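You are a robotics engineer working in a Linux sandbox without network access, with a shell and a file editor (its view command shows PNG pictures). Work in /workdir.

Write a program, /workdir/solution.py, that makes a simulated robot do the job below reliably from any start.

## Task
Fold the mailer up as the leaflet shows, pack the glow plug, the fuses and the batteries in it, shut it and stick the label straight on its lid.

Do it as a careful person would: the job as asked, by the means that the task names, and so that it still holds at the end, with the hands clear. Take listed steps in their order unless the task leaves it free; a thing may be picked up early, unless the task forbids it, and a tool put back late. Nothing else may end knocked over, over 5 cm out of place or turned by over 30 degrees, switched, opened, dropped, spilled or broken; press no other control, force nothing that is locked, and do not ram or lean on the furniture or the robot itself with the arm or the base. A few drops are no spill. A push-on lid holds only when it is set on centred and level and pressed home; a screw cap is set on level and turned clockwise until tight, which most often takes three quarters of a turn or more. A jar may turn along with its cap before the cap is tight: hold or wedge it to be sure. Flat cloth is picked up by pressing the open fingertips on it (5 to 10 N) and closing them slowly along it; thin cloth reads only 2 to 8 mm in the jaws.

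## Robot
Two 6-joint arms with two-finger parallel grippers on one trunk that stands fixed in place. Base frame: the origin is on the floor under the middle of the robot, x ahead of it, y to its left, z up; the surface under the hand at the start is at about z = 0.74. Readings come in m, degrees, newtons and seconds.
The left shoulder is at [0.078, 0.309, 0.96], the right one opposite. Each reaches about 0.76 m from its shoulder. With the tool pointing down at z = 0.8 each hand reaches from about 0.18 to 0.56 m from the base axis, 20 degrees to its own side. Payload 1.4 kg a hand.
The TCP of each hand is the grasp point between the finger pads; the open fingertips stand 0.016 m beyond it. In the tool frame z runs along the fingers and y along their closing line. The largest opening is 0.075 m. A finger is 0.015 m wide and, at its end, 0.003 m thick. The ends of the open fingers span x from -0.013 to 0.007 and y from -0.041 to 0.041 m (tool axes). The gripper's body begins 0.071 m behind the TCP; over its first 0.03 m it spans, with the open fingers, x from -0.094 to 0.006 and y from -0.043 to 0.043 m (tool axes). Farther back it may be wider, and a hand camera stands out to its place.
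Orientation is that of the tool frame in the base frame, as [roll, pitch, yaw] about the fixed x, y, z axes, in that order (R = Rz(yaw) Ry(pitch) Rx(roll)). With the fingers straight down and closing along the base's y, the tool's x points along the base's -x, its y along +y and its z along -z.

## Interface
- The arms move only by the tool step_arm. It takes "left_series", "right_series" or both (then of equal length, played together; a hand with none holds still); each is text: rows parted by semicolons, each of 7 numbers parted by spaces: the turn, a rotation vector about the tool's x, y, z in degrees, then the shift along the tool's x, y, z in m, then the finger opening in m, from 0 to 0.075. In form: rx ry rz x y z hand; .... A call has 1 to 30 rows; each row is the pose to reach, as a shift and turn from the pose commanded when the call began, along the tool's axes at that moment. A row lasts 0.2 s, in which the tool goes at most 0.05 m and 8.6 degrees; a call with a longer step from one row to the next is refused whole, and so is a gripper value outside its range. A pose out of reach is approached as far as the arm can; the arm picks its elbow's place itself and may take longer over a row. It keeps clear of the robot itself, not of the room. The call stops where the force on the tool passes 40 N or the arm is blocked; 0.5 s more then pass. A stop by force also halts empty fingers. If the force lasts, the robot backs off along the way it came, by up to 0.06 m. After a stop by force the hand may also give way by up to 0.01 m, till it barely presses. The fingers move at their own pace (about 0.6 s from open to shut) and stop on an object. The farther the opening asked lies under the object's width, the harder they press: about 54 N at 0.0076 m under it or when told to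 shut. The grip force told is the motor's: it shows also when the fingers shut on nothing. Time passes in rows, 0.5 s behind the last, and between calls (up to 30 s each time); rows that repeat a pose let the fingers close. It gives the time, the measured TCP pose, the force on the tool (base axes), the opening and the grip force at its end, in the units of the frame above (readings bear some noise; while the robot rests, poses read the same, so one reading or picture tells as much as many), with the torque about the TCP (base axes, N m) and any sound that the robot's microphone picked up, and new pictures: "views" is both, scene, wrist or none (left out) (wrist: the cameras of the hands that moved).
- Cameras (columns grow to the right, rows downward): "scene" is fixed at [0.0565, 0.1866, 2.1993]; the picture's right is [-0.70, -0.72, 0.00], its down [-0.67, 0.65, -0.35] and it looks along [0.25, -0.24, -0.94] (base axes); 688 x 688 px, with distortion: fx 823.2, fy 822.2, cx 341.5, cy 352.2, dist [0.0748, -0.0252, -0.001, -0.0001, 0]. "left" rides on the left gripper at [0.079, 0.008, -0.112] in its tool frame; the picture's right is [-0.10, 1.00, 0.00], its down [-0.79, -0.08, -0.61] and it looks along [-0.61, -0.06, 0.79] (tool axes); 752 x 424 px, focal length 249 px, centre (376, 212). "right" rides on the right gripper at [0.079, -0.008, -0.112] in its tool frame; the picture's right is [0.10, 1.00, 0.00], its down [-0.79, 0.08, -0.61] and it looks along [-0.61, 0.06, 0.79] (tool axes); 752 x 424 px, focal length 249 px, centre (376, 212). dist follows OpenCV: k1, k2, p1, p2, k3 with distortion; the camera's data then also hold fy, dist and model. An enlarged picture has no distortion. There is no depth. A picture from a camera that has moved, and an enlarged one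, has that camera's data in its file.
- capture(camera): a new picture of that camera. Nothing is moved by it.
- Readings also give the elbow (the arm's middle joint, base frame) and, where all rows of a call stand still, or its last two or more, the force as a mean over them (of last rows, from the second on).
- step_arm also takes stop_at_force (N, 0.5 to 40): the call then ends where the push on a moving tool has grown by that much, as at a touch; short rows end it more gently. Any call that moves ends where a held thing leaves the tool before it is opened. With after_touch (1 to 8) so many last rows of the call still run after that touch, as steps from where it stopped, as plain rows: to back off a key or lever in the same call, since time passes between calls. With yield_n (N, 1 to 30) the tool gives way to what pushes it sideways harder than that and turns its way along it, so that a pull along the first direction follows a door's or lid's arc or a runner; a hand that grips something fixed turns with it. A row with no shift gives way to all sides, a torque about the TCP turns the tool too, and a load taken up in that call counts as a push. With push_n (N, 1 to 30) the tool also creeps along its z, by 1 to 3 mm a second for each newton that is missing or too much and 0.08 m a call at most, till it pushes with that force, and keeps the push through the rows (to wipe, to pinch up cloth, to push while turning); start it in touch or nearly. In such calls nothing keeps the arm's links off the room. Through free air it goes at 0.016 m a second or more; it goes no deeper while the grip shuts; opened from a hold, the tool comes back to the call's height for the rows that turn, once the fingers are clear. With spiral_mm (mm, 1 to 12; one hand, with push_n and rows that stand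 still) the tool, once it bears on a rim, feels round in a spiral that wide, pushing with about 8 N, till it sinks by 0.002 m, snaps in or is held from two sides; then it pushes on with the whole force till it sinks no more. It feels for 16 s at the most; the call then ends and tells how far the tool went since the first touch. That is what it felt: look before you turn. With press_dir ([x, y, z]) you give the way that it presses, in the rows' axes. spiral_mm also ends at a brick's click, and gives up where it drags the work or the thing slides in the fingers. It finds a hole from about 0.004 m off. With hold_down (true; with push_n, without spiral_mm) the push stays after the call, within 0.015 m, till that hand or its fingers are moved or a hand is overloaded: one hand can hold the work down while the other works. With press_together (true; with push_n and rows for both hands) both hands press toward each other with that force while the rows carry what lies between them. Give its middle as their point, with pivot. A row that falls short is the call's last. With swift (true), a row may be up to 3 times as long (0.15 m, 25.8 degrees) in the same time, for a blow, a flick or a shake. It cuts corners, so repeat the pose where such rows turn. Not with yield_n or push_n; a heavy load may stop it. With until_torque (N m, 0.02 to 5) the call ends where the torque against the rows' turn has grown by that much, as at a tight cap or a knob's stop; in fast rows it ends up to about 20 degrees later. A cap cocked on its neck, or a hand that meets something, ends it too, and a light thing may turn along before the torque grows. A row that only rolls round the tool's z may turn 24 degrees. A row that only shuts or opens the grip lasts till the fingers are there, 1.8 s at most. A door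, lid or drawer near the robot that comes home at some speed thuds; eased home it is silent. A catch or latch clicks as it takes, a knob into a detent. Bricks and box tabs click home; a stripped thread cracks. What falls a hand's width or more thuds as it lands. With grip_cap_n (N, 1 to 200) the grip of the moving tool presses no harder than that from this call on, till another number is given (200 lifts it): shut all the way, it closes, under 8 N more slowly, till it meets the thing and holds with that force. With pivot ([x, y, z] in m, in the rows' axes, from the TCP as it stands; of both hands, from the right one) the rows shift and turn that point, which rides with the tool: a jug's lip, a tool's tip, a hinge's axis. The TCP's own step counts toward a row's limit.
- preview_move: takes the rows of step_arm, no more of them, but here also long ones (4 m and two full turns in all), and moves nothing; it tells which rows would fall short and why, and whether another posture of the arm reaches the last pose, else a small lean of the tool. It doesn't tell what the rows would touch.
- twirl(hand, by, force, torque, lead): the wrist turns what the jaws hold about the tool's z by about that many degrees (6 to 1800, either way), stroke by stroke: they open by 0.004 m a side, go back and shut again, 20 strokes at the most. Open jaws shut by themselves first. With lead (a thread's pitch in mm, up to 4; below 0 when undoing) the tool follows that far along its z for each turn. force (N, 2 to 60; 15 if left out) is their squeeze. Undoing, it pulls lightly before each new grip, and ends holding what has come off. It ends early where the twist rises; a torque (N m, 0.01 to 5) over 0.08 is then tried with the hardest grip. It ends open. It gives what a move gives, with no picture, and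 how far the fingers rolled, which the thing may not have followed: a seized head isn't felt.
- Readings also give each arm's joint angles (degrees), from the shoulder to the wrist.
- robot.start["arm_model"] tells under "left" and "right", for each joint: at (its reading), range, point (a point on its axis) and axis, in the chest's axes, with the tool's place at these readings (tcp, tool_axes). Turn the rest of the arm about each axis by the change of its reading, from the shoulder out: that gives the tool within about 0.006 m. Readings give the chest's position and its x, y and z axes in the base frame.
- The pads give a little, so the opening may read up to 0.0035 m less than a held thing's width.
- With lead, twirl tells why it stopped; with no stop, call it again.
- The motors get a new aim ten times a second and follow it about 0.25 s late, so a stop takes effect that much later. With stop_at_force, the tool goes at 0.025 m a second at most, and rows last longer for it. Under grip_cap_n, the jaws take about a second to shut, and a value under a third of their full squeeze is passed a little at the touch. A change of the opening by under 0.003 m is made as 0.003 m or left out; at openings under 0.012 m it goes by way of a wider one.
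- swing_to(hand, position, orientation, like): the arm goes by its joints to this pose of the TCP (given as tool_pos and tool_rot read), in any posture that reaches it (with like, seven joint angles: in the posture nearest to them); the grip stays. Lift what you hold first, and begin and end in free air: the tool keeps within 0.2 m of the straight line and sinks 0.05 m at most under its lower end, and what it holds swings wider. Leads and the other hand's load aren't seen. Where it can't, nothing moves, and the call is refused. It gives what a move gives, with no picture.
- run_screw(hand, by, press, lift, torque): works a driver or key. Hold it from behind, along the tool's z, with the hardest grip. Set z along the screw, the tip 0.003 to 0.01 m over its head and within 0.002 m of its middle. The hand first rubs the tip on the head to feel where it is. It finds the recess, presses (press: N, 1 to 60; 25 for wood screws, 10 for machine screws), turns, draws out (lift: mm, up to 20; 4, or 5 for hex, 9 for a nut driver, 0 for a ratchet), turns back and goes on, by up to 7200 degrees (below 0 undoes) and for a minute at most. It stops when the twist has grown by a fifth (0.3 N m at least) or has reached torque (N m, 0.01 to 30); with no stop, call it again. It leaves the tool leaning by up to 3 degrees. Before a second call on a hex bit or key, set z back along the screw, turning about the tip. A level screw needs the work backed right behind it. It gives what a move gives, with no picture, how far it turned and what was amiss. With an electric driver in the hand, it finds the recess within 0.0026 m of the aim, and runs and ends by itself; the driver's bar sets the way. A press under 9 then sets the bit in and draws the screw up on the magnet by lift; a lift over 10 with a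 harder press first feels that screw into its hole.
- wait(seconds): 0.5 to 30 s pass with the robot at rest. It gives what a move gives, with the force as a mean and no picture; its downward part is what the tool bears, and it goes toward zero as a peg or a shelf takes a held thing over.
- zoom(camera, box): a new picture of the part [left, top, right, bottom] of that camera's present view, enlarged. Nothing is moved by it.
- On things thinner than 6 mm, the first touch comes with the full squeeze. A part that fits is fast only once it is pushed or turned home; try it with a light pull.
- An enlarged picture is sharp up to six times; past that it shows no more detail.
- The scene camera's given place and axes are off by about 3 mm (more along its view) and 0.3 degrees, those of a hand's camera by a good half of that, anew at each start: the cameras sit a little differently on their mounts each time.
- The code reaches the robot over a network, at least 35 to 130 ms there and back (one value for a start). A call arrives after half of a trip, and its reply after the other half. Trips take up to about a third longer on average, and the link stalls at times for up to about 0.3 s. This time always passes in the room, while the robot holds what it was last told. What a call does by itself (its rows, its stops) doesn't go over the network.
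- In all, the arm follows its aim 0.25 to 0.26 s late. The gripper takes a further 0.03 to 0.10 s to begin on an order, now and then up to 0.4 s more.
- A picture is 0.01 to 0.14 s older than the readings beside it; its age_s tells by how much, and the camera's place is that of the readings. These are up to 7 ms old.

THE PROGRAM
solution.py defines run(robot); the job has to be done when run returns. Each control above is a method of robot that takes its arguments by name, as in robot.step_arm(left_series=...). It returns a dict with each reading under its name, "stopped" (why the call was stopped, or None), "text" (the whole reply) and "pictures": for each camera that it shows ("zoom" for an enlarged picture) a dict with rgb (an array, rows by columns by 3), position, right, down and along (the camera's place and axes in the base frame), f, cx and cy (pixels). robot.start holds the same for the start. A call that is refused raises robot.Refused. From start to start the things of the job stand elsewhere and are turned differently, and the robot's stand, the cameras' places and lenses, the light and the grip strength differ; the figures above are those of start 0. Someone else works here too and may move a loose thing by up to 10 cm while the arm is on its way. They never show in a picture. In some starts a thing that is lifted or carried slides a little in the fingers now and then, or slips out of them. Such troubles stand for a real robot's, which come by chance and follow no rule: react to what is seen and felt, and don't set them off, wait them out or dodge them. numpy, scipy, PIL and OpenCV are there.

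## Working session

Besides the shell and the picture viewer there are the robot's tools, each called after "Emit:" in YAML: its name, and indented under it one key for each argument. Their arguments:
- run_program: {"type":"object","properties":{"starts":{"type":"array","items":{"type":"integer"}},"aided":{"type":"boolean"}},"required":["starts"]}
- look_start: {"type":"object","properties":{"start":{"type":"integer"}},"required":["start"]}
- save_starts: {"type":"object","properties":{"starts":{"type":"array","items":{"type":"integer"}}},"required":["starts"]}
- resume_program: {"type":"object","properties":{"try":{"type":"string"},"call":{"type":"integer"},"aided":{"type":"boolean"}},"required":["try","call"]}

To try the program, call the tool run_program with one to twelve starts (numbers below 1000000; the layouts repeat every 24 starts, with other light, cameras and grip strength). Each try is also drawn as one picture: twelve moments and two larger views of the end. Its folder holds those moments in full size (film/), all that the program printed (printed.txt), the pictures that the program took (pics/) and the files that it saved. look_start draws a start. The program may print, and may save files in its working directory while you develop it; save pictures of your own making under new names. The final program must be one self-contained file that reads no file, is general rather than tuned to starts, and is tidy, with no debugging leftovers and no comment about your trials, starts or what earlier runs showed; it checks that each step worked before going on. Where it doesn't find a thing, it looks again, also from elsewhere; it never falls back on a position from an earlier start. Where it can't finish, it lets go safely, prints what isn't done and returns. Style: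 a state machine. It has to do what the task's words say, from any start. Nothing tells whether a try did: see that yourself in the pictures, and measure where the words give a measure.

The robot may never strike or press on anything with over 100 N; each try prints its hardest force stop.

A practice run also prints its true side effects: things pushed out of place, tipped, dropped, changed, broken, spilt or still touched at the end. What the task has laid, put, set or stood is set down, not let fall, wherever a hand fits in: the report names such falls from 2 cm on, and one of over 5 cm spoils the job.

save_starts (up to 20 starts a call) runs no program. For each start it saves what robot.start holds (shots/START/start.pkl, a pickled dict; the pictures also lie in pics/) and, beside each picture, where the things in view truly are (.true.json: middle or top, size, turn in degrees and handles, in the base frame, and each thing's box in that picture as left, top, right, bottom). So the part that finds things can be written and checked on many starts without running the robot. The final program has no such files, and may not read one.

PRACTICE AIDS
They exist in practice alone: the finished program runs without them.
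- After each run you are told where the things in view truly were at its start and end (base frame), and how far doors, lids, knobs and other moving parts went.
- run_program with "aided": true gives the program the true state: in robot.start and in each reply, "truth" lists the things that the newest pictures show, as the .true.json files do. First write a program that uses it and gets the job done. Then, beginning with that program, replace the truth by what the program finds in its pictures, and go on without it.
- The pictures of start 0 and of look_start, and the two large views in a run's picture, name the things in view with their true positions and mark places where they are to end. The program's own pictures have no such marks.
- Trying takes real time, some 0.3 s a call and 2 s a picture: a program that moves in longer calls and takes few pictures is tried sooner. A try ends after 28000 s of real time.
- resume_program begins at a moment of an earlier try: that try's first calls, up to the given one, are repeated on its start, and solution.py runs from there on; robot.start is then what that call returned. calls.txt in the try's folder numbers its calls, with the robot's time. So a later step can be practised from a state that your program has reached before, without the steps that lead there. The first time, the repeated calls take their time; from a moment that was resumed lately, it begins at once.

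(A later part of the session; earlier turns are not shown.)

Emit:
run_program:
  starts: [27,37,31,25,34,51,61,55,49,58]
  aided: true

```text
start 27: the program ran to its end; ended at 218 s after 190 calls; force stops 2, the hardest at 40 N; side effects: none; picture: runs/054_start27/film.png
truly, at the start (base frame, m): mailer middle [0.463, 0.122, 0.741], turned -92.0 degrees; glow plug middle [0.383, 0.494, 0.749], turned -162.0 degrees; mailer inside top [0.467, 0.122, 0.743], turned -92.0 degrees; fuses middle [0.605, 0.341, 0.748], turned -20.0 degrees; batteries middle [0.557, 0.425, 0.748], turned 69.0 degrees; label middle [0.534, -0.277, 0.815], turned -101.0 degrees; mailer right front ear middle [0.375, 0.01, 0.741], turned to -0.0 degrees (shut 90.0, open 0.0); mailer front wall middle [0.377, 0.125, 0.741], turned to 0.0 degrees (shut 90.0, open 0.0); mailer right outer wall middle [0.459, 0.0, 0.741], turned to -0.0 degrees (shut 90.0, open 0.0); mailer right wall top middle [0.458, -0.032, 0.741], turned to 0.0 degrees (shut 90.0, open 0.0); mailer right inner wall middle [0.457, -0.064, 0.741], turned to 0.0 degrees (shut 90.0, open 0.0); mailer left front ear middle [0.382, 0.24, 0.741], turned to -0.0 degrees (shut 90.0, open 0.0); mailer right back ear middle [0.543, 0.005, 0.741], turned to 0.0 degrees (shut 90.0, open 0.0); mailer back wall middle [0.548, 0.12, 0.741], turned to -0.0 degrees (shut 90.0, open 0.0); mailer left outer wall middle [0.466, 0.245, 0.741], turned to -0.0 degrees (shut 90.0, open 0.0); mailer left wall top middle [0.467, 0.277, 0.741], turned to 0.0 degrees (shut 90.0, open 0.0)
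truly, at the end (base frame, m): mailer middle [0.361, 0.118, 0.741], turned -109.0 degrees; glow plug middle [0.383, 0.494, 0.749], turned -162.0 degrees; mailer inside top [0.365, 0.117, 0.743], turned -109.0 degrees; fuses middle [0.605, 0.341, 0.748], turned -20.0 degrees; batteries middle [0.557, 0.425, 0.748], turned 69.0 degrees; label middle [0.534, -0.277, 0.815], turned -101.0 degrees; mailer right inner wall middle [0.301, -0.059, 0.742], turned to 0.0 degrees (shut 90.0, open 0.0); mailer left front ear middle [0.319, 0.254, 0.742], turned to 0.0 degrees (shut 90.0, open 0.0); mailer left inner wall middle [0.422, 0.294, 0.742], turned to -0.0 degrees (shut 90.0, open 0.0); mailer right wall top middle [0.311, -0.029, 0.742], turned to -0.0 degrees (shut 90.0, open 0.0); mailer left wall top middle [0.412, 0.264, 0.742], turned to -0.0 degrees (shut 90.0, open 0.0); mailer right outer wall middle [0.321, 0.002, 0.742], turned to 0.1 degrees (shut 90.0, open 0.0); mailer right back ear middle [0.404, -0.018, 0.742], turned to 0.0 degrees (shut 90.0, open 0.0); mailer left outer wall middle [0.401, 0.234, 0.742], turned to 0.0 degrees (shut 90.0, open 0.0); mailer right front ear middle [0.244, 0.037, 0.742], turned to 0.0 degrees (shut 90.0, open 0.0); mailer right lid wing middle [0.489, -0.035, 0.742], turned to 0.0 degrees (shut 90.0, open 0.0)
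truly, parts that move: mailer right front ear turns from 90 (shut) to 0 (open) degrees: -0 at the start, -0 to -0 on the way, 0 at the end; mailer front wall turns from 90 (shut) to 0 (open) degrees: 0 at the start, 0 to 0 on the way, 0 at the end; mailer right outer wall turns from 90 (shut) to 0 (open) degrees: -0 at the start, -0 to 0.1 on the way, 0.1 at the end; mailer right wall top turns from 90 (shut) to 0 (open) degrees: 0 at the start, 0 to 0 on the way, -0 at the end; mailer right inner wall turns from 90 (shut) to 0 (open) degrees: 0 at the start, 0 to 0 on the way, 0 at the end; mailer left front ear turns from 90 (shut) to 0 (open) degrees: -0 at the start, -0 to -0 on the way, 0 at the end; mailer right back ear turns from 90 (shut) to 0 (open) degrees: 0 at the start, 0 to 0 on the way, 0 at the end; mailer back wall turns from 90 (shut) to 0 (open) degrees: -0 at the start, -0 to -0 on the way, 0 at the end

start 37: the program ran to its end; ended at 467 s after 411 calls; force stops 3, the hardest at 40 N; side effects: none; picture: runs/054_start37/film.png
truly, at the start (base frame, m): mailer middle [0.321, 0.012, 0.741], turned -100.0 degrees; glow plug middle [0.255, 0.336, 0.749], turned 150.0 degrees; mailer inside top [0.325, 0.012, 0.743], turned -100.0 degrees; fuses middle [0.617, 0.264, 0.748], turned 48.0 degrees; batteries middle [0.501, 0.196, 0.748], turned 174.0 degrees; label middle [0.493, -0.258, 0.815], turned -57.0 degrees; mailer front wall middle [0.237, 0.028, 0.741], turned to 0.0 degrees (shut 90.0, open 0.0); mailer right front ear middle [0.217, -0.085, 0.741], turned to -0.0 degrees (shut 90.0, open 0.0); mailer right outer wall middle [0.299, -0.108, 0.741], turned to -0.0 degrees (shut 90.0, open 0.0); mailer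 right wall top middle [0.293, -0.14, 0.741], turned to 0.0 degrees (shut 90.0, open 0.0); mailer back wall middle [0.405, -0.003, 0.741], turned to -0.0 degrees (shut 90.0, open 0.0); mailer right inner wall middle [0.287, -0.171, 0.741], turned to 0.0 degrees (shut 90.0, open 0.0); mailer right back ear middle [0.383, -0.116, 0.741], turned to 0.0 degrees (shut 90.0, open 0.0); mailer left front ear middle [0.259, 0.141, 0.741], turned to -0.0 degrees (shut 90.0, open 0.0); mailer left wall top middle [0.349, 0.165, 0.741], turned to 0.0 degrees (shut 90.0, open 0.0); mailer left inner wall middle [0.355, 0.196, 0.741], turned to 0.0 degrees (shut 90.0, open 0.0)
truly, at the end (base frame, m): mailer middle [0.39, 0.022, 0.741], turned -23.0 degrees; glow plug middle [0.313, 0.487, 0.749], turned 151.0 degrees; mailer inside top [0.391, 0.026, 0.743], turned -23.0 degrees; fuses middle [0.557, 0.511, 0.748], turned 48.0 degrees; batteries middle [0.519, 0.391, 0.748], turned 171.0 degrees; label middle [0.493, -0.258, 0.815], turned -57.0 degrees; mailer left lid wing middle [0.362, 0.219, 0.742], turned to 0.0 degrees (shut 90.0, open 0.0); mailer left back ear middle [0.318, 0.145, 0.742], turned to 0.0 degrees (shut 90.0, open 0.0); mailer tuck flap middle [0.489, 0.251, 0.742], turned to 0.0 degrees (shut 90.0, open 0.0); mailer lid middle [0.457, 0.178, 0.741], turned to -0.0 degrees (shut 90.0, open 0.0); label feeder middle [0.528, -0.236, 0.777], turned -57.0 degrees; mailer left inner wall middle [0.218, 0.096, 0.742], turned to 0.0 degrees (shut 90.0, open 0.0); mailer left wall top middle [0.248, 0.083, 0.742], turned to -0.0 degrees (shut 90.0, open 0.0); mailer front wall middle [0.356, -0.056, 0.742], turned to 0.0 degrees (shut 90.0, open 0.0); mailer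 left outer wall middle [0.277, 0.07, 0.742], turned to 0.0 degrees (shut 90.0, open 0.0); mailer back wall middle [0.424, 0.101, 0.742], turned to 0.0 degrees (shut 90.0, open 0.0)
truly, parts that move: mailer front wall turns from 90 (shut) to 0 (open) degrees: 0 at the start, 0 to 0.1 on the way, 0 at the end; mailer right front ear turns from 90 (shut) to 0 (open) degrees: -0 at the start, -0 to 0.4 on the way, 0.4 at the end; mailer right outer wall turns from 90 (shut) to 0 (open) degrees: -0 at the start, -0 to -0 on the way, 0 at the end; mailer right wall top turns from 90 (shut) to 0 (open) degrees: 0 at the start, 0 to 0 on the way, -0 at the end; mailer back wall turns from 90 (shut) to 0 (open) degrees: -0 at the start, -0 to -0 on the way, 0 at the end; mailer right inner wall turns from 90 (shut) to 0 (open) degrees: 0 at the start, 0 to 0 on the way, 0 at the end; mailer right back ear turns from 90 (shut) to 0 (open) degrees: 0 at the start, 0 to 0 on the way, 0 at the end; mailer left front ear turns from 90 (shut) to 0 (open) degrees: -0 at the start, -0 to 0.1 on the way, 0.1 at the end

start 31: the program ran to its end; ended at 478 s after 370 calls; force stops 0; side effects: none; picture: runs/054_start31/film.png
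truly, at the start (base frame, m): mailer middle [0.54, 0.047, 0.741], turned 91.0 degrees; glow plug middle [0.742, 0.394, 0.749], turned 34.0 degrees; mailer inside top [0.536, 0.047, 0.743], turned 91.0 degrees; fuses middle [0.532, 0.533, 0.748], turned -133.0 degrees; batteries middle [0.464, 0.328, 0.748], turned -53.0 degrees; label middle [0.489, -0.276, 0.815], turned -121.0 degrees; mailer tuck flap middle [0.291, 0.043, 0.741], turned to -0.0 degrees (shut 90.0, open 0.0); mailer left lid wing middle [0.372, -0.059, 0.741], turned to 0.0 degrees (shut 90.0, open 0.0); mailer lid middle [0.371, 0.045, 0.741], turned to -0.0 degrees (shut 90.0, open 0.0); mailer left back ear middle [0.458, -0.069, 0.741], turned to 0.0 degrees (shut 90.0, open 0.0); mailer back wall middle [0.455, 0.046, 0.741], turned to -0.0 degrees (shut 90.0, open 0.0); mailer right lid wing middle [0.368, 0.148, 0.741], turned to 0.0 degrees (shut 90.0, open 0.0); mailer right back ear middle [0.454, 0.161, 0.741], turned to 0.0 degrees (shut 90.0, open 0.0); mailer right inner wall middle [0.537, 0.234, 0.741], turned to 0.0 degrees (shut 90.0, open 0.0); mailer left outer wall middle [0.542, -0.075, 0.741], turned to -0.0 degrees (shut 90.0, open 0.0); mailer right wall top middle [0.538, 0.202, 0.741], turned to 0.0 degrees (shut 90.0, open 0.0)
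truly, at the end (base frame, m): mailer middle [0.461, 0.098, 0.741], turned 94.0 degrees; glow plug middle [0.742, 0.394, 0.749], turned 34.0 degrees; mailer inside top [0.457, 0.098, 0.743], turned 94.0 degrees; fuses middle [0.532, 0.533, 0.748], turned -133.0 degrees; batteries middle [0.525, 0.415, 0.748], turned -55.0 degrees; label middle [0.489, -0.276, 0.815], turned -121.0 degrees; mailer left lid wing middle [0.299, -0.018, 0.741], turned to 0.0 degrees (shut 90.0, open 0.0); mailer right inner wall middle [0.447, 0.284, 0.742], turned to -0.0 degrees (shut 90.0, open 0.0); mailer left back ear middle [0.386, -0.023, 0.742], turned to 0.0 degrees (shut 90.0, open 0.0); mailer left inner wall middle [0.476, -0.088, 0.742], turned to -0.0 degrees (shut 90.0, open 0.0); label feeder middle [0.524, -0.297, 0.777], turned -121.0 degrees; mailer right back ear middle [0.369, 0.206, 0.742], turned to 0.0 degrees (shut 90.0, open 0.0); mailer right lid wing middle [0.284, 0.188, 0.741], turned to 0.0 degrees (shut 90.0, open 0.0); mailer right wall top middle [0.45, 0.252, 0.742], turned to -0.0 degrees (shut 90.0, open 0.0); mailer left wall top middle [0.473, -0.057, 0.742], turned to -0.0 degrees (shut 90.0, open 0.0); mailer right outer wall middle [0.452, 0.22, 0.742], turned to 0.0 degrees (shut 90.0, open 0.0)
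truly, parts that move: mailer tuck flap turns from 90 (shut) to 0 (open) degrees: -0 at the start, -0 to -0 on the way, -0 at the end; mailer left lid wing turns from 90 (shut) to 0 (open) degrees: 0 at the start, 0 to 0 on the way, 0 at the end; mailer lid turns from 90 (shut) to 0 (open) degrees: -0 at the start, -0.1 to -0 on the way, -0.1 at the end; mailer left back ear turns from 90 (shut) to 0 (open) degrees: 0 at the start, 0 to 0 on the way, 0 at the end; mailer back wall turns from 90 (shut) to 0 (open) degrees: -0 at the start, -0 to -0 on the way, 0 at the end; mailer right lid wing turns from 90 (shut) to 0 (open) degrees: 0 at the start, 0 to 0 on the way, 0 at the end; mailer right back ear turns from 90 (shut) to 0 (open) degrees: 0 at the start, 0 to 0 on the way, 0 at the end; mailer right inner wall turns from 90 (shut) to 0 (open) degrees: 0 at the start, 0 to 0 on the way, -0 at the end

start 25: the program ran to its end; ended at 283 s after 223 calls; force stops 1, the hardest at 40 N; side effects: none; picture: runs/054_start25/film.png
truly, at the start (base frame, m): mailer middle [0.558, 0.131, 0.741], turned 53.0 degrees; glow plug middle [0.566, 0.414, 0.749], turned 141.0 degrees; mailer inside top [0.554, 0.133, 0.743], turned 53.0 degrees; fuses middle [0.433, 0.421, 0.748], turned 69.0 degrees; batteries middle [0.298, 0.352, 0.748], turned 57.0 degrees; label middle [0.406, -0.225, 0.815], turned -120.0 degrees; mailer tuck flap middle [0.358, 0.281, 0.741], turned to -0.0 degrees (shut 90.0, open 0.0); mailer lid middle [0.422, 0.233, 0.741], turned to -0.0 degrees (shut 90.0, open 0.0); mailer right lid wing middle [0.483, 0.316, 0.741], turned to 0.0 degrees (shut 90.0, open 0.0); mailer left lid wing middle [0.359, 0.15, 0.741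], turned to 0.0 degrees (shut 90.0, open 0.0); mailer left inner wall middle [0.446, -0.018, 0.741], turned to 0.0 degrees (shut 90.0, open 0.0); mailer left back ear middle [0.421, 0.089, 0.741], turned to 0.0 degrees (shut 90.0, open 0.0); mailer back wall middle [0.489, 0.182, 0.741], turned to -0.0 degrees (shut 90.0, open 0.0); mailer left wall top middle [0.465, 0.007, 0.741], turned to 0.0 degrees (shut 90.0, open 0.0); mailer left outer wall middle [0.484, 0.033, 0.741], turned to -0.0 degrees (shut 90.0, open 0.0); mailer right back ear middle [0.559, 0.273, 0.741], turned to 0.0 degrees (shut 90.0, open 0.0)
truly, at the end (base frame, m): mailer middle [0.425, 0.04, 0.742], turned 2.0 degrees; glow plug middle [0.566, 0.414, 0.749], turned 141.0 degrees; mailer inside top [0.425, 0.044, 0.743], turned 2.0 degrees; fuses middle [0.433, 0.421, 0.748], turned 69.0 degrees; batteries middle [0.326, 0.504, 0.748], turned 53.0 degrees; label middle [0.406, -0.225, 0.815], turned -120.0 degrees; label feeder middle [0.441, -0.245, 0.777], turned -120.0 degrees; mailer tuck flap middle [0.416, 0.29, 0.741], turned to -0.0 degrees (shut 90.0, open 0.0); mailer left lid wing middle [0.316, 0.207, 0.742], turned to 0.0 degrees (shut 90.0, open 0.0); mailer lid middle [0.419, 0.209, 0.742], turned to 0.0 degrees (shut 90.0, open 0.0); mailer left front ear middle [0.314, -0.048, 0.742], turned to 0.0 degrees (shut 90.0, open 0.0); mailer left back ear middle [0.308, 0.12, 0.742], turned to 0.0 degrees (shut 90.0, open 0.0); mailer back wall middle [0.422, 0.126, 0.742], turned to -0.0 degrees (shut 90.0, open 0.0); mailer right lid wing middle [0.522, 0.214, 0.742], turned to 0.0 degrees (shut 90.0, open 0.0); mailer front wall middle [0.428, -0.045, 0.742], turned to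 0.0 degrees (shut 90.0, open 0.0); mailer left outer wall middle [0.303, 0.036, 0.742], turned to 0.0 degrees (shut 90.0, open 0.0)
truly, parts that move: mailer tuck flap turns from 90 (shut) to 0 (open) degrees: -0 at the start, -0 to -0 on the way, -0 at the end; mailer lid turns from 90 (shut) to 0 (open) degrees: -0 at the start, -0 to -0 on the way, 0 at the end; mailer right lid wing turns from 90 (shut) to 0 (open) degrees: 0 at the start, 0 to 0 on the way, 0 at the end; mailer left lid wing turns from 90 (shut) to 0 (open) degrees: 0 at the start, 0 to 0 on the way, 0 at the end; mailer left inner wall turns from 90 (shut) to 0 (open) degrees: 0 at the start, 0 to 0 on the way, -0 at the end; mailer left back ear turns from 90 (shut) to 0 (open) degrees: 0 at the start, 0 to 0 on the way, 0 at the end; mailer back wall turns from 90 (shut) to 0 (open) degrees: -0 at the start, -0 to -0 on the way, -0 at the end; mailer left wall top turns from 90 (shut) to 0 (open) degrees: 0 at the start, 0 to 0 on the way, 0 at the end

start 34: the program ran to its end; ended at 180 s after 145 calls; force stops 1, the hardest at 40 N; side effects: none; picture: runs/054_start34/film.png
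truly, at the start (base frame, m): mailer middle [0.536, 0.057, 0.741], turned 133.0 degrees; glow plug middle [0.309, 0.243, 0.749], turned 146.0 degrees; mailer inside top [0.533, 0.054, 0.743], turned 133.0 degrees; fuses middle [0.671, 0.287, 0.748], turned 74.0 degrees; batteries middle [0.519, 0.287, 0.748], turned 74.0 degrees; label middle [0.327, -0.368, 0.815], turned -99.0 degrees; mailer tuck flap middle [0.353, -0.113, 0.741], turned to -0.0 degrees (shut 90.0, open 0.0); mailer lid middle [0.412, -0.058, 0.741], turned to -0.0 degrees (shut 90.0, open 0.0); mailer right lid wing middle [0.341, 0.016, 0.741], turned to 0.0 degrees (shut 90.0, open 0.0); mailer left lid wing middle [0.482, -0.135, 0.741], turned to 0.0 degrees (shut 90.0, open 0.0); mailer back wall middle [0.473, -0.001, 0.741], turned to -0.0 degrees (shut 90.0, open 0.0); mailer right inner wall middle [0.408, 0.194, 0.741], turned to 0.0 degrees (shut 90.0, open 0.0); mailer right back ear middle [0.396, 0.084, 0.741], turned to 0.0 degrees (shut 90.0, open 0.0); mailer right wall top middle [0.43, 0.17, 0.741], turned to 0.0 degrees (shut 90.0, open 0.0); mailer left back ear middle [0.553, -0.084, 0.741], turned to 0.0 degrees (shut 90.0, open 0.0); mailer right outer wall middle [0.452, 0.147, 0.741], turned to -0.0 degrees (shut 90.0, open 0.0)
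truly, at the end (base frame, m): mailer middle [0.458, 0.134, 0.742], turned 178.0 degrees; glow plug middle [0.325, 0.425, 0.749], turned 147.0 degrees; mailer inside top [0.458, 0.13, 0.743], turned 178.0 degrees; fuses middle [0.671, 0.287, 0.748], turned 74.0 degrees; batteries middle [0.548, 0.367, 0.748], turned 75.0 degrees; label middle [0.327, -0.368, 0.815], turned -99.0 degrees; mailer right lid wing middle [0.35, -0.033, 0.742], turned to 0.0 degrees (shut 90.0, open 0.0); mailer tuck flap middle [0.451, -0.115, 0.742], turned to 0.0 degrees (shut 90.0, open 0.0); label feeder middle [0.368, -0.375, 0.777], turned -99.0 degrees; mailer lid middle [0.453, -0.035, 0.742], turned to 0.0 degrees (shut 90.0, open 0.0); mailer right back ear middle [0.341, 0.053, 0.742], turned to 0.0 degrees (shut 90.0, open 0.0); mailer right front ear middle [0.346, 0.222, 0.742], turned to 0.0 degrees (shut 90.0, open 0.0); mailer back wall middle [0.456, 0.049, 0.741], turned to 0.0 degrees (shut 90.0, open 0.0); mailer left lid wing middle [0.557, -0.039, 0.742], turned to 0.0 degrees (shut 90.0, open 0.0); mailer front wall middle [0.461, 0.219, 0.742], turned to -0.0 degrees (shut 90.0, open 0.0); mailer right wall top middle [0.303, 0.139, 0.742], turned to -0.0 degrees (shut 90.0, open 0.0)
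truly, parts that move: mailer tuck flap turns from 90 (shut) to 0 (open) degrees: -0 at the start, -0 to -0 on the way, 0 at the end; mailer lid turns from 90 (shut) to 0 (open) degrees: -0 at the start, -0 to 0.1 on the way, 0 at the end; mailer right lid wing turns from 90 (shut) to 0 (open) degrees: 0 at the start, 0 to 0 on the way, 0 at the end; mailer left lid wing turns from 90 (shut) to 0 (open) degrees: 0 at the start, 0 to 0 on the way, 0 at the end; mailer back wall turns from 90 (shut) to 0 (open) degrees: -0 at the start, -0 to -0 on the way, 0 at the end; mailer right inner wall turns from 90 (shut) to 0 (open) degrees: 0 at the start, 0 to 0 on the way, 0 at the end; mailer right back ear turns from 90 (shut) to 0 (open) degrees: 0 at the start, 0 to 0 on the way, 0 at the end; mailer right wall top turns from 90 (shut) to 0 (open) degrees: 0 at the start, 0 to 0 on the way, -0 at the end

start 51: the program ran to its end; ended at 245 s after 188 calls; force stops 0; side effects: none; picture: runs/054_start51/film.png
truly, at the start (base frame, m): mailer middle [0.463, 0.122, 0.741], turned -92.0 degrees; glow plug middle [0.383, 0.494, 0.749], turned -162.0 degrees; mailer inside top [0.467, 0.122, 0.743], turned -92.0 degrees; fuses middle [0.605, 0.341, 0.748], turned -20.0 degrees; batteries middle [0.557, 0.425, 0.748], turned 69.0 degrees; label middle [0.534, -0.277, 0.815], turned -101.0 degrees; mailer right front ear middle [0.375, 0.01, 0.741], turned to -0.0 degrees (shut 90.0, open 0.0); mailer front wall middle [0.377, 0.125, 0.741], turned to 0.0 degrees (shut 90.0, open 0.0); mailer right outer wall middle [0.459, 0.0, 0.741], turned to -0.0 degrees (shut 90.0, open 0.0); mailer right wall top middle [0.458, -0.032, 0.741],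 turned to 0.0 degrees (shut 90.0, open 0.0); mailer right inner wall middle [0.457, -0.064, 0.741], turned to 0.0 degrees (shut 90.0, open 0.0); mailer left front ear middle [0.382, 0.24, 0.741], turned to -0.0 degrees (shut 90.0, open 0.0); mailer right back ear middle [0.543, 0.005, 0.741], turned to 0.0 degrees (shut 90.0, open 0.0); mailer left inner wall middle [0.468, 0.309, 0.741], turned to 0.0 degrees (shut 90.0, open 0.0); mailer left wall top middle [0.467, 0.277, 0.741], turned to 0.0 degrees (shut 90.0, open 0.0); mailer left outer wall middle [0.466, 0.245, 0.741], turned to -0.0 degrees (shut 90.0, open 0.0)
truly, at the end (base frame, m): mailer middle [0.384, 0.088, 0.742], turned -127.0 degrees; glow plug middle [0.383, 0.494, 0.749], turned -162.0 degrees; mailer inside top [0.387, 0.086, 0.743], turned -127.0 degrees; fuses middle [0.605, 0.341, 0.748], turned -20.0 degrees; batteries middle [0.557, 0.425, 0.748], turned 69.0 degrees; label middle [0.534, -0.277, 0.815], turned -101.0 degrees; mailer right outer wall middle [0.311, -0.01, 0.742], turned to -0.0 degrees (shut 90.0, open 0.0); mailer right back ear middle [0.383, -0.054, 0.742], turned to 0.0 degrees (shut 90.0, open 0.0); mailer right wall top middle [0.292, -0.036, 0.742], turned to 0.0 degrees (shut 90.0, open 0.0); mailer back wall middle [0.453, 0.037, 0.742], turned to 0.0 degrees (shut 90.0, open 0.0); mailer right front ear middle [0.248, 0.047, 0.742], turned to 0.0 degrees (shut 90.0, open 0.0); mailer right inner wall middle [0.273, -0.061, 0.742], turned to -0.0 degrees (shut 90.0, open 0.0); mailer front wall middle [0.316, 0.139, 0.742], turned to 0.0 degrees (shut 90.0, open 0.0); mailer right lid wing middle [0.459, -0.096, 0.742], turned to -0.0 degrees (shut 90.0,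 open 0.0); mailer lid middle [0.52, -0.013, 0.742], turned to -0.0 degrees (shut 90.0, open 0.0); mailer left outer wall middle [0.457, 0.187, 0.742], turned to 0.0 degrees (shut 90.0, open 0.0)
truly, parts that move: mailer right front ear turns from 90 (shut) to 0 (open) degrees: -0 at the start, -0 to -0 on the way, 0 at the end; mailer front wall turns from 90 (shut) to 0 (open) degrees: 0 at the start, 0 to 0 on the way, 0 at the end; mailer right outer wall turns from 90 (shut) to 0 (open) degrees: -0 at the start, -0 to -0 on the way, -0 at the end; mailer right wall top turns from 90 (shut) to 0 (open) degrees: 0 at the start, 0 to 0 on the way, 0 at the end; mailer right inner wall turns from 90 (shut) to 0 (open) degrees: 0 at the start, 0 to 0 on the way, -0 at the end; mailer left front ear turns from 90 (shut) to 0 (open) degrees: -0 at the start, -0 to -0 on the way, 0 at the end; mailer right back ear turns from 90 (shut) to 0 (open) degrees: 0 at the start, 0 to 0 on the way, 0 at the end; mailer left inner wall turns from 90 (shut) to 0 (open) degrees: 0 at the start, 0 to 0 on the way, 0 at the end

start 61: the program ran to its end; ended at 308 s after 248 calls; force stops 0; side effects: none; picture: runs/054_start61/film.png
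truly, at the start (base frame, m): mailer middle [0.321, 0.012, 0.741], turned -100.0 degrees; glow plug middle [0.255, 0.336, 0.749], turned 150.0 degrees; mailer inside top [0.325, 0.012, 0.743], turned -100.0 degrees; fuses middle [0.617, 0.264, 0.748], turned 48.0 degrees; batteries middle [0.501, 0.196, 0.748], turned 174.0 degrees; label middle [0.493, -0.258, 0.815], turned -57.0 degrees; mailer right front ear middle [0.217, -0.085, 0.741], turned to -0.0 degrees (shut 90.0, open 0.0); mailer right outer wall middle [0.299, -0.108, 0.741], turned to -0.0 degrees (shut 90.0, open 0.0); mailer left inner wall middle [0.355, 0.196, 0.741], turned to 0.0 degrees (shut 90.0, open 0.0); mailer right wall top middle [0.293, -0.14, 0.741], turned to 0.0 degrees (shut 90.0, open 0.0); mailer left wall top middle [0.349, 0.165, 0.741], turned to 0.0 degrees (shut 90.0, open 0.0); mailer front wall middle [0.237, 0.028, 0.741], turned to 0.0 degrees (shut 90.0, open 0.0); mailer right inner wall middle [0.287, -0.171, 0.741], turned to 0.0 degrees (shut 90.0, open 0.0); mailer left outer wall middle [0.343, 0.133, 0.741], turned to -0.0 degrees (shut 90.0, open 0.0); mailer left front ear middle [0.259, 0.141, 0.741], turned to -0.0 degrees (shut 90.0, open 0.0); mailer right back ear middle [0.383, -0.116, 0.741], turned to 0.0 degrees (shut 90.0, open 0.0)
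truly, at the end (base frame, m): mailer middle [0.384, 0.024, 0.742], turned -4.0 degrees; glow plug middle [0.32, 0.504, 0.749], turned 151.0 degrees; mailer inside top [0.384, 0.028, 0.743], turned -4.0 degrees; fuses middle [0.538, 0.446, 0.748], turned 50.0 degrees; batteries middle [0.489, 0.398, 0.748], turned -113.0 degrees; label middle [0.493, -0.258, 0.815], turned -57.0 degrees; mailer left lid wing middle [0.292, 0.201, 0.742], turned to 0.0 degrees (shut 90.0, open 0.0); mailer tuck flap middle [0.401, 0.273, 0.742], turned to -0.0 degrees (shut 90.0, open 0.0); mailer lid middle [0.395, 0.193, 0.742], turned to 0.0 degrees (shut 90.0, open 0.0); label feeder middle [0.528, -0.236, 0.777], turned -57.0 degrees; mailer left back ear middle [0.275, 0.116, 0.742], turned to 0.0 degrees (shut 90.0, open 0.0); mailer left front ear middle [0.263, -0.052, 0.742], turned to 0.0 degrees (shut 90.0, open 0.0); mailer front wall middle [0.378, -0.061, 0.742], turned to 0.0 degrees (shut 90.0, open 0.0); mailer back wall middle [0.39, 0.11, 0.741], turned to -0.0 degrees (shut 90.0, open 0.0); mailer right lid wing middle [0.499, 0.187, 0.742], turned to 0.0 degrees (shut 90.0, open 0.0); mailer right front ear middle [0.493, -0.068, 0.742], turned to 0.1 degrees (shut 90.0, open 0.0)
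truly, parts that move: mailer right front ear turns from 90 (shut) to 0 (open) degrees: -0 at the start, -0 to 0.1 on the way, 0.1 at the end; mailer right outer wall turns from 90 (shut) to 0 (open) degrees: -0 at the start, -0 to -0 on the way, 0 at the end; mailer left inner wall turns from 90 (shut) to 0 (open) degrees: 0 at the start, 0 to 0 on the way, 0 at the end; mailer right wall top turns from 90 (shut) to 0 (open) degrees: 0 at the start, 0 to 0 on the way, -0 at the end; mailer left wall top turns from 90 (shut) to 0 (open) degrees: 0 at the start, 0 to 0 on the way, -0 at the end; mailer front wall turns from 90 (shut) to 0 (open) degrees: 0 at the start, 0 to 0 on the way, 0 at the end; mailer right inner wall turns from 90 (shut) to 0 (open) degrees: 0 at the start, 0 to 0 on the way, 0 at the end; mailer left outer wall turns from 90 (shut) to 0 (open) degrees: -0 at the start, -0 to -0 on the way, 0 at the end

start 55: the program ran to its end; ended at 205 s after 184 calls; force stops 0; side effects: none; picture: runs/054_start55/film.png
truly, at the start (base frame, m): mailer middle [0.54, 0.047, 0.741], turned 91.0 degrees; glow plug middle [0.742, 0.394, 0.749], turned 34.0 degrees; mailer inside top [0.536, 0.047, 0.743], turned 91.0 degrees; fuses middle [0.532, 0.533, 0.748], turned -133.0 degrees; batteries middle [0.464, 0.328, 0.748], turned -53.0 degrees; label middle [0.489, -0.276, 0.815], turned -121.0 degrees; mailer tuck flap middle [0.291, 0.043, 0.741], turned to -0.0 degrees (shut 90.0, open 0.0); mailer left lid wing middle [0.372, -0.059, 0.741], turned to 0.0 degrees (shut 90.0, open 0.0); mailer lid middle [0.371, 0.045, 0.741], turned to -0.0 degrees (shut 90.0, open 0.0); mailer right lid wing middle [0.368, 0.148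, 0.741], turned to 0.0 degrees (shut 90.0, open 0.0); mailer right back ear middle [0.454, 0.161, 0.741], turned to 0.0 degrees (shut 90.0, open 0.0); mailer left back ear middle [0.458, -0.069, 0.741], turned to 0.0 degrees (shut 90.0, open 0.0); mailer back wall middle [0.455, 0.046, 0.741], turned to -0.0 degrees (shut 90.0, open 0.0); mailer right inner wall middle [0.537, 0.234, 0.741], turned to 0.0 degrees (shut 90.0, open 0.0); mailer right wall top middle [0.538, 0.202, 0.741], turned to 0.0 degrees (shut 90.0, open 0.0); mailer right outer wall middle [0.538, 0.17, 0.741], turned to -0.0 degrees (shut 90.0, open 0.0)
truly, at the end (base frame, m): mailer middle [0.426, 0.047, 0.742], turned 5.0 degrees; glow plug middle [0.742, 0.394, 0.749], turned 34.0 degrees; mailer inside top [0.426, 0.051, 0.743], turned 5.0 degrees; fuses middle [0.532, 0.533, 0.748], turned -133.0 degrees; batteries middle [0.527, 0.409, 0.748], turned -55.0 degrees; label middle [0.489, -0.276, 0.815], turned -121.0 degrees; mailer tuck flap middle [0.402, 0.296, 0.742], turned to -0.0 degrees (shut 90.0, open 0.0); mailer left lid wing middle [0.307, 0.207, 0.742], turned to 0.0 degrees (shut 90.0, open 0.0); mailer lid middle [0.41, 0.216, 0.742], turned to -0.0 degrees (shut 90.0, open 0.0); label feeder middle [0.524, -0.297, 0.777], turned -121.0 degrees; mailer left front ear middle [0.32, -0.047, 0.742], turned to 1.1 degrees (shut 90.0, open 0.0); mailer left back ear middle [0.304, 0.12, 0.742], turned to 0.0 degrees (shut 90.0, open 0.0); mailer right lid wing middle [0.513, 0.227, 0.742], turned to 0.1 degrees (shut 90.0, open 0.0); mailer back wall middle [0.418, 0.132, 0.742], turned to 0.0 degrees (shut 90.0, open 0.0); mailer front wall middle [0.434, -0.038, 0.742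], turned to 0.5 degrees (shut 90.0, open 0.0); mailer left wall top middle [0.272, 0.032, 0.741], turned to 0.1 degrees (shut 90.0, open 0.0)
truly, parts that move: mailer tuck flap turns from 90 (shut) to 0 (open) degrees: -0 at the start, -0 to 0.1 on the way, -0 at the end; mailer left lid wing turns from 90 (shut) to 0 (open) degrees: 0 at the start, 0 to 0 on the way, 0 at the end; mailer lid turns from 90 (shut) to 0 (open) degrees: -0 at the start, -0.1 to 0.3 on the way, -0 at the end; mailer right lid wing turns from 90 (shut) to 0 (open) degrees: 0 at the start, 0 to 0.1 on the way, 0.1 at the end; mailer right back ear turns from 90 (shut) to 0 (open) degrees: 0 at the start, 0 to 0.1 on the way, 0.1 at the end; mailer left back ear turns from 90 (shut) to 0 (open) degrees: 0 at the start, 0 to 0 on the way, 0 at the end; mailer back wall turns from 90 (shut) to 0 (open) degrees: -0 at the start, -0 to 2 on the way, 0 at the end; mailer right inner wall turns from 90 (shut) to 0 (open) degrees: 0 at the start, 0 to 0 on the way, 0 at the end

start 49: the program ran to its end; ended at 158 s after 131 calls; force stops 0; side effects: none; picture: runs/054_start49/film.png
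truly, at the start (base frame, m): mailer middle [0.558, 0.131, 0.741], turned 53.0 degrees; glow plug middle [0.566, 0.414, 0.749], turned 141.0 degrees; mailer inside top [0.554, 0.133, 0.743], turned 53.0 degrees; fuses middle [0.433, 0.421, 0.748], turned 69.0 degrees; batteries middle [0.298, 0.352, 0.748], turned 57.0 degrees; label middle [0.406, -0.225, 0.815], turned -120.0 degrees; mailer tuck flap middle [0.358, 0.281, 0.741], turned to -0.0 degrees (shut 90.0, open 0.0); mailer lid middle [0.422, 0.233, 0.741], turned to -0.0 degrees (shut 90.0, open 0.0); mailer left lid wing middle [0.359, 0.15, 0.741], turned to 0.0 degrees (shut 90.0, open 0.0); mailer left inner wall middle [0.446, -0.018, 0.741], turned to 0.0 degrees (shut 90.0, open 0.0); mailer left back ear middle [0.421, 0.089, 0.741], turned to 0.0 degrees (shut 90.0, open 0.0); mailer left wall top middle [0.465, 0.007, 0.741], turned to 0.0 degrees (shut 90.0, open 0.0); mailer right lid wing middle [0.483, 0.316, 0.741], turned to 0.0 degrees (shut 90.0, open 0.0); mailer left outer wall middle [0.484, 0.033, 0.741], turned to -0.0 degrees (shut 90.0, open 0.0); mailer back wall middle [0.489, 0.182, 0.741], turned to -0.0 degrees (shut 90.0, open 0.0); label feeder middle [0.441, -0.245, 0.777], turned -120.0 degrees
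truly, at the end (base frame, m): mailer middle [0.424, 0.045, 0.741], turned 2.0 degrees; glow plug middle [0.566, 0.414, 0.749], turned 141.0 degrees; mailer inside top [0.423, 0.049, 0.743], turned 2.0 degrees; fuses middle [0.433, 0.421, 0.748], turned 69.0 degrees; batteries middle [0.325, 0.513, 0.748], turned 55.0 degrees; label middle [0.406, -0.225, 0.815], turned -120.0 degrees; label feeder middle [0.441, -0.245, 0.777], turned -120.0 degrees; mailer tuck flap middle [0.413, 0.294, 0.741], turned to 0.0 degrees (shut 90.0, open 0.0); mailer left lid wing middle [0.313, 0.21, 0.742], turned to 0.0 degrees (shut 90.0, open 0.0); mailer lid middle [0.416, 0.214, 0.742], turned to -0.0 degrees (shut 90.0, open 0.0); mailer left front ear middle [0.312, -0.044, 0.742], turned to 0.0 degrees (shut 90.0, open 0.0); mailer left back ear middle [0.305, 0.124, 0.742], turned to 0.1 degrees (shut 90.0, open 0.0); mailer back wall middle [0.42, 0.13, 0.742], turned to 0.0 degrees (shut 90.0, open 0.0); mailer right lid wing middle [0.519, 0.219, 0.742], turned to 0.0 degrees (shut 90.0, open 0.0); mailer front wall middle [0.427, -0.04, 0.742], turned to 0.0 degrees (shut 90.0, open 0.0); mailer left outer wall middle [0.301, 0.039, 0.742], turned to 0.0 degrees (shut 90.0, open 0.0)
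truly, parts that move: mailer tuck flap turns from 90 (shut) to 0 (open) degrees: -0 at the start, -0 to -0 on the way, 0 at the end; mailer lid turns from 90 (shut) to 0 (open) degrees: -0 at the start, -0 to -0 on the way, -0 at the end; mailer left lid wing turns from 90 (shut) to 0 (open) degrees: 0 at the start, 0 to 0 on the way, 0 at the end; mailer left inner wall turns from 90 (shut) to 0 (open) degrees: 0 at the start, 0 to 0 on the way, 0 at the end; mailer left back ear turns from 90 (shut) to 0 (open) degrees: 0 at the start, 0 to 0.1 on the way, 0.1 at the end; mailer left wall top turns from 90 (shut) to 0 (open) degrees: 0 at the start, 0 to 0 on the way, 0 at the end; mailer right lid wing turns from 90 (shut) to 0 (open) degrees: 0 at the start, 0 to 0 on the way, 0 at the end; mailer left outer wall turns from 90 (shut) to 0 (open) degrees: -0 at the start, -0 to -0 on the way, 0 at the end

start 58: the program ran to its end; ended at 86 s after 70 calls; force stops 0; side effects: none; picture: runs/054_start58/film.png
truly, at the start (base frame, m): mailer middle [0.536, 0.057, 0.741], turned 133.0 degrees; glow plug middle [0.309, 0.243, 0.749], turned 146.0 degrees; mailer inside top [0.533, 0.054, 0.743], turned 133.0 degrees; fuses middle [0.671, 0.287, 0.748], turned 74.0 degrees; batteries middle [0.519, 0.287, 0.748], turned 74.0 degrees; label middle [0.327, -0.368, 0.815], turned -99.0 degrees; mailer right lid wing middle [0.341, 0.016, 0.741], turned to 0.0 degrees (shut 90.0, open 0.0); mailer tuck flap middle [0.353, -0.113, 0.741], turned to -0.0 degrees (shut 90.0, open 0.0); mailer right inner wall middle [0.408, 0.194, 0.741], turned to 0.0 degrees (shut 90.0, open 0.0); mailer lid middle [0.412, -0.058, 0.741], turned to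 -0.0 degrees (shut 90.0, open 0.0); mailer right wall top middle [0.43, 0.17, 0.741], turned to 0.0 degrees (shut 90.0, open 0.0); mailer right outer wall middle [0.452, 0.147, 0.741], turned to -0.0 degrees (shut 90.0, open 0.0); mailer right back ear middle [0.396, 0.084, 0.741], turned to 0.0 degrees (shut 90.0, open 0.0); mailer back wall middle [0.473, -0.001, 0.741], turned to -0.0 degrees (shut 90.0, open 0.0); mailer right front ear middle [0.519, 0.199, 0.741], turned to -0.0 degrees (shut 90.0, open 0.0); mailer left lid wing middle [0.482, -0.135, 0.741], turned to 0.0 degrees (shut 90.0, open 0.0)
truly, at the end (base frame, m): mailer middle [0.431, 0.09, 0.742], turned 170.0 degrees; glow plug middle [0.305, 0.427, 0.749], turned 148.0 degrees; mailer inside top [0.43, 0.086, 0.743], turned 170.0 degrees; fuses middle [0.671, 0.287, 0.748], turned 74.0 degrees; batteries middle [0.519, 0.287, 0.748], turned 74.0 degrees; label middle [0.327, -0.368, 0.815], turned -99.0 degrees; mailer tuck flap middle [0.386, -0.155, 0.741], turned to 0.0 degrees (shut 90.0, open 0.0); label feeder middle [0.368, -0.375, 0.777], turned -99.0 degrees; mailer right lid wing middle [0.299, -0.059, 0.742], turned to 0.0 degrees (shut 90.0, open 0.0); mailer lid middle [0.4, -0.077, 0.741], turned to 0.0 degrees (shut 90.0, open 0.0); mailer right front ear middle [0.334, 0.194, 0.742], turned to -0.0 degrees (shut 90.0, open 0.0); mailer left lid wing middle [0.502, -0.096, 0.742], turned to 0.0 degrees (shut 90.0, open 0.0); mailer right back ear middle [0.303, 0.028, 0.742], turned to 0.0 degrees (shut 90.0, open 0.0); mailer back wall middle [0.416, 0.006, 0.742], turned to -0.0 degrees (shut 90.0, open 0.0); mailer front wall middle [0.447, 0.174, 0.742], turned to 0.1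 degrees (shut 90.0, open 0.0); mailer right inner wall middle [0.248, 0.124, 0.742], turned to 0.0 degrees (shut 90.0, open 0.0)
truly, parts that move: mailer right lid wing turns from 90 (shut) to 0 (open) degrees: 0 at the start, 0 to 0 on the way, 0 at the end; mailer tuck flap turns from 90 (shut) to 0 (open) degrees: -0 at the start, -0 to -0 on the way, 0 at the end; mailer right inner wall turns from 90 (shut) to 0 (open) degrees: 0 at the start, 0 to 0 on the way, 0 at the end; mailer lid turns from 90 (shut) to 0 (open) degrees: -0 at the start, -0 to -0 on the way, 0 at the end; mailer right wall top turns from 90 (shut) to 0 (open) degrees: 0 at the start, 0 to 0 on the way, 0 at the end; mailer right outer wall turns from 90 (shut) to 0 (open) degrees: -0 at the start, -0 to -0 on the way, 0 at the end; mailer right back ear turns from 90 (shut) to 0 (open) degrees: 0 at the start, 0 to 0 on the way, 0 at the end; mailer back wall turns from 90 (shut) to 0 (open) degrees: -0 at the start, -0 to -0 on the way, -0 at the end
```

```bash
cd /workdir; f(){ grep -e grip -e haul -e swiv -e landed -e ' hold' -e STOPP -e TROUBLE runs/054_start$1/log.txt | sed 's/ | .*@/ @/; s/hauling //; s/  */ /g' | cut -c1-150 | sed -n "$2"; }; echo 27; f 27 1,26p; echo 31; f 31 5,24p; echo 51; f 51 1,24p
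```

```text
27
 4.0 grip left [ 0. 35. 4.4] 150 6 6
 17.3 landed [ 0.3 -1.7 1.7] [ 0.6 0.3 12.1]
 20.2 lag [-4. 0.9 -0. ] l [ 46.6 -53.5 7.2] aim [ 45.8 -57.5 4.4] F [-1.8 6.2 8.8] @386,88,-91 t0
 20.2 hauled [369. 80.4 -91.9] @386,88,-91 t0
 22.0 grip right [185. 59. 1.2] 0 7 17
 30.4 hold l [ 0.1 43.3 8.4] aim [-0. 40. 5.5] F [ 0.8 -0.4 -0.2] @386,87,-91 t0
 35.5 landed [-1. -0.9 1.3] [1.2 1.7 7.7]
 38.8 lag [-10.3 -2. -0. ] r [168. -24.9 4.1] aim [170.1 -35.1 1.2] F [1.2 6.6 3.3] @361,110,-107 t0
 40.0 lag [-0.6 -4.3 -0. ] r [165.8 -34.6 4. ] aim [172.3 -45.4 1.2] F [-0.5 6.1 3.9] @358,112,-108 t0
 40.0 swivelled [ 393.1 105.5 -121.1] @358,112,-108 t0
 41.9 grip left [-185. -59. 2.7] -60 14 14
 48.0 hold r [ 9.1 32. 6.6] aim [ 0. 40. 5.5] F [ 3.4 -0.8 7.3] @358,113,-109 t0
 53.2 landed [-5.4 -0.4 -0.9] [-2.1 -0.2 9.8]
 59.5 lag [-5.7 16.4 0. ] l [-144.1 189.6 2.4] aim [-157.6 178.5 2.7] F [ 1.6 -6.9 2.1] @361,117,-109 t0
 60.6 lag [-6.9 12.2 -0. ] l [-148.6 189.2 3.8] aim [-171. 167.5 2.7] F [-0.5 5.8 1.3] @361,117,-109 t0
 61.8 swivelled [ 390.3 139.3 -179.1] @361,117,-109 t0
 64.1 grip left [-185. -59. 2.7] -90 14 14
 71.2 hold r [ 4.4 39.5 7.2] aim [ 0. 40. 5.5] F [0.5 0.3 1.7] @361,118,-109 t0
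 74.6 STOPPED stopped in row 4 (left hand): the force on the tool passed its limit at 40 N (the readings are from after the stop); the commanded pose 
 74.6 TROUBLE move_mailer stopped in row 4 (left hand): the force on the tool passed its limit at 40 N (the readings are from after the stop); the com
 82.6 grip left [-185. -59. 1.2] -30 14 14
 90.7 hold r [ 5.9 31. 7.6] aim [ 0. 40. 5.5] F [0.7 0.4 6. ] @361,118,-109 t0
 94.0 STOPPED stopped in row 3 (left hand): the force on the tool passed its limit at 40 N (the readings are from after the stop); the commanded pose 
 94.0 TROUBLE move_mailer stopped in row 3 (left hand): the force on the tool passed its limit at 40 N (the readings are from after the stop); the com
103.4 grip left [-185. -59. 1.2] -30 14 14
110.7 TROUBLE move_mailer the right hand did not come down on the card
31
 35.5 landed [-0.6 -2.1 -1. ] [ 2.7 -2.6 13.8]
 38.4 lag [ 0.3 -2.2 -0. ] l [ 35.5 126.4 4.4] aim [ 33.3 126.1 4.4] F [-2.1 -5.9 9.4] @470,79,93 t0
 38.4 hauled [444.7 82.7 90.8] @470,79,93 t0
 40.3 grip left [185. 59. 2.7] 120 16 18
 49.7 hold r [-3.6 50.5 4. ] aim [-0. 40. 5.5] F [-0.2 0.4 -0.7] @470,80,93 t0
 55.0 landed [-4.8 2.1 -2.8] [-0.1 -0.4 6.5]
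 62.7 lag [ 1.2 24. 0. ] l [ 22. -137.7 0.9] aim [ 45.9 -140.2 2.7] F [1.6 5.6 2.5] @470,80,93 t0
 64.0 lag [-1.7 14.4 0. ] l [ 31.4 -141.1 1.9] aim [ 69.8 -142.7 2.7] F [-3.9 -8. 1.3] @470,80,93 t0
 65.2 swivelled [428.2 38.6 10.3] @470,80,93 t0
 67.3 grip left [185. 59. 2.7] 120 16 18
 76.3 hold r [-7.9 50.4 3.2] aim [-0. 40. 5.5] F [-1.8 2.1 6.1] @470,80,93 t0
 81.8 landed [-4.5 0.7 -2.8] [0.3 0.8 6. ]
 89.5 lag [ 2.1 24. 0. ] l [ 23. -136.6 1. ] aim [ 46.9 -140. 2.7] F [3. 6.3 1.6] @472,81,93 t0
 90.7 lag [-1.4 12.7 0. ] l [ 34.1 -140.7 2. ] aim [ 70.7 -143.3 2.7] F [-4.6 -5.5 1. ] @472,81,93 t0
 92.0 swivelled [425.4 31.8 13.3] @472,81,93 t0
 94.0 grip left [185. 59. 2.7] 120 16 18
103.0 hold r [-10.1 48.1 4.4] aim [-0. 40. 5.5] F [-3.3 4.4 6.8] @472,81,93 t0
108.2 landed [-4.6 2.4 -2.5] [-1.9 0.1 5.8]
115.9 lag [-0.1 21.7 0. ] l [ 25.1 -139. 1.7] aim [ 46.7 -140. 2.7] F [2.6 6.4 1.7] @473,82,93 t0
117.2 lag [-1.8 16.8 0. ] l [ 29.8 -141. 2.5] aim [ 68.4 -141. 2.7] F [-4. -6.5 0.5] @473,82,93 t0
51
 3.5 grip left [ 0. 35. 4.4] 150 6 6
 17.2 landed [-0.1 -1.4 2.2] [-1.1 0.3 12. ]
 20.1 lag [-4.6 1.8 -0. ] l [ 45.1 -51.1 7.7] aim [ 43.5 -55.7 4.4] F [-1.2 6.5 10.2] @394,91,-91 t0
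 20.1 hauled [369.6 79.5 -91.9] @394,91,-91 t0
 22.0 grip right [106. 178. 5.5] -30 16 17
 31.2 hold l [-0. 40.8 6.8] aim [-0. 40. 5.5] F [-0.7 -0.8 1.2] @394,90,-91 t0
 36.5 landed [0.1 1.5 0.9] [-4.5 -4. 14.1]
 43.0 lag [-18.5 6.5 0. ] r [156.3 -29. 4.4] aim [150.3 -47.7 5.5] F [4. 6.3 7.1] @358,106,-124 t0
 43.8 lag [-17.2 6. 0. ] r [155.9 -30.3 4.7] aim [144.3 -66.4 5.5] F [3.1 7.6 7.7] @358,106,-124 t0
 44.6 swivelled [ 421.2 126.4 -168.5] @358,106,-124 t0
 46.5 grip left [ 0. 35. 4.4] 0 2 2
 58.9 landed [ 1.3 -1.1 1.7] [-0.6 1. 14.6]
 60.1 lag [ 2.3 -2.2 -0. ] l [-11.2 51. 6.1] aim [-10.7 54.1 4.4] F [ 2.7 -7.2 10.9] @372,106,-124 t0
 60.1 hauled [ 369.5 104.6 -124. ] @372,106,-124 t0
 62.1 grip right [ 0. 248. 5.5] 0 12 12
 69.8 hold l [22.2 9.8 4.5] aim [ 0. 40. 5.5] F [-1. -3. 6.9] @373,106,-124 t0
 75.1 landed [-82.5 -48.1 -1. ] [4.4 3.9 6.3]
 80.3 lag [118.4 97.6 -0. ] r [319.4 112.1 56.1] aim [172.5 156.3 5.5] F [-2.7 2.9 -0.6] @375,103,-125 t0
 82.4 lag [ 9.6 -4. -0. ] r [174.5 146. 11.8] aim [ 25.5 200.5 5.5] F [ 4.4 -1. 1.4] @375,103,-125 t0
 83.6 swivelled [ 372.3 114.5 -177.3] @375,103,-125 t0
 86.2 grip right [ 0. 248. 5.5] 0 12 12
 93.4 hold l [16.4 12.1 4.2] aim [ 0. 40. 5.5] F [-0.9 -4.1 8.2] @375,103,-125 t0
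 98.8 landed [-77.9 -59.3 -5.1] [3.9 2.3 2.6]
104.0 lag [117.7 97.2 -0. ] r [317.6 118.3 55.8] aim [170.5 159.1 5.5] F [-2.5 1. -0.5] @377,102,-125 t0
```

```bash
cd /workdir; sed -n 1,200p runs/054_start51/log.txt | awk '$1>61 && $1<84' | cut -c1-220; head -60 runs/054_start51/calls.txt | tail -22 | cut -c1-200; ls runs/054_start51/pics | head -60 | tr '\n' ' '
```

```text
 62.1   see9 lr ok 663/28 d-2,-1,0
 62.1 -- move_mailer | @367,104,-124 @373,106,-124 t0 c48
 62.1 move [367.3 103.6] -124.0 -> [405. 120.] 180.0
 62.1 grip right [  0.  248.    5.5] 0 12 12
 66.5   see10 lr ok 727/37 d2,1,0
 69.8 hold l [22.2  9.8  4.5] aim [ 0.  40.   5.5] F [-1.  -3.   6.9] |  @373,106,-124 t0
 75.1 landed [-82.5 -48.1  -1. ] [4.4 3.9 6.3]
 80.3 hauling lag [118.4  97.6  -0. ] r [319.4 112.1  56.1] aim [172.5 156.3   5.5] F [-2.7  2.9 -0.6] |  @375,103,-125 t0
 82.4 hauling lag [ 9.6 -4.  -0. ] r [174.5 146.   11.8] aim [ 25.5 200.5   5.5] F [ 4.4 -1.   1.4] |  @375,103,-125 t0
 83.6 swivelled [ 372.3  114.5 -177.3] @375,103,-125 t0
39 54.8 s step_arm
40 54.9 s capture
41 54.9 s capture
42 56.5 s step_arm
43 57.3 s step_arm
44 58.9 s step_arm
45 60.1 s step_arm
46 62.1 s step_arm
47 62.2 s capture
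48 62.3 s capture
49 62.7 s zoom
50 66.5 s step_arm
51 66.6 s capture
52 66.7 s capture
53 68.6 s step_arm
54 69.8 s step_arm
55 71.1 s step_arm
56 71.9 s step_arm
57 72.7 s step_arm
58 73.5 s step_arm
59 75.1 s step_arm
60 80.3 s step_arm
000_left.json 000_left.png 000_right.json 000_right.png 000_scene.json 000_scene.png 003_left.json 003_left.png 004_right.json 004_right.png 005_zoom.json 005_zoom.png 009_left.json 009_left.png 010_right.json 010_right.png 020_left.json 020_left.png 021_right.json 021_right.png 022_zoom.json 022_zoom.png 025_left.json 025_left.png 026_right.json 026_right.png 040_left.json 040_left.png 041_right.json 041_right.png 042_scene.json 042_scene.png 043_zoom.json 043_zoom.png 047_left.json 047_left.png 048_right.json 048_right.png 055_left.json 055_left.png 056_right.json 056_right.png 057_zoom.json 057_zoom.png 060_left.json 060_left.png 061_right.json 061_right.png 076_left.json 076_left.png 077_right.json 077_right.png 078_scene.json 078_scene.png 079_zoom.json 079_zoom.png 081_left.json 081_left.png 082_right.json 082_right.png 
```

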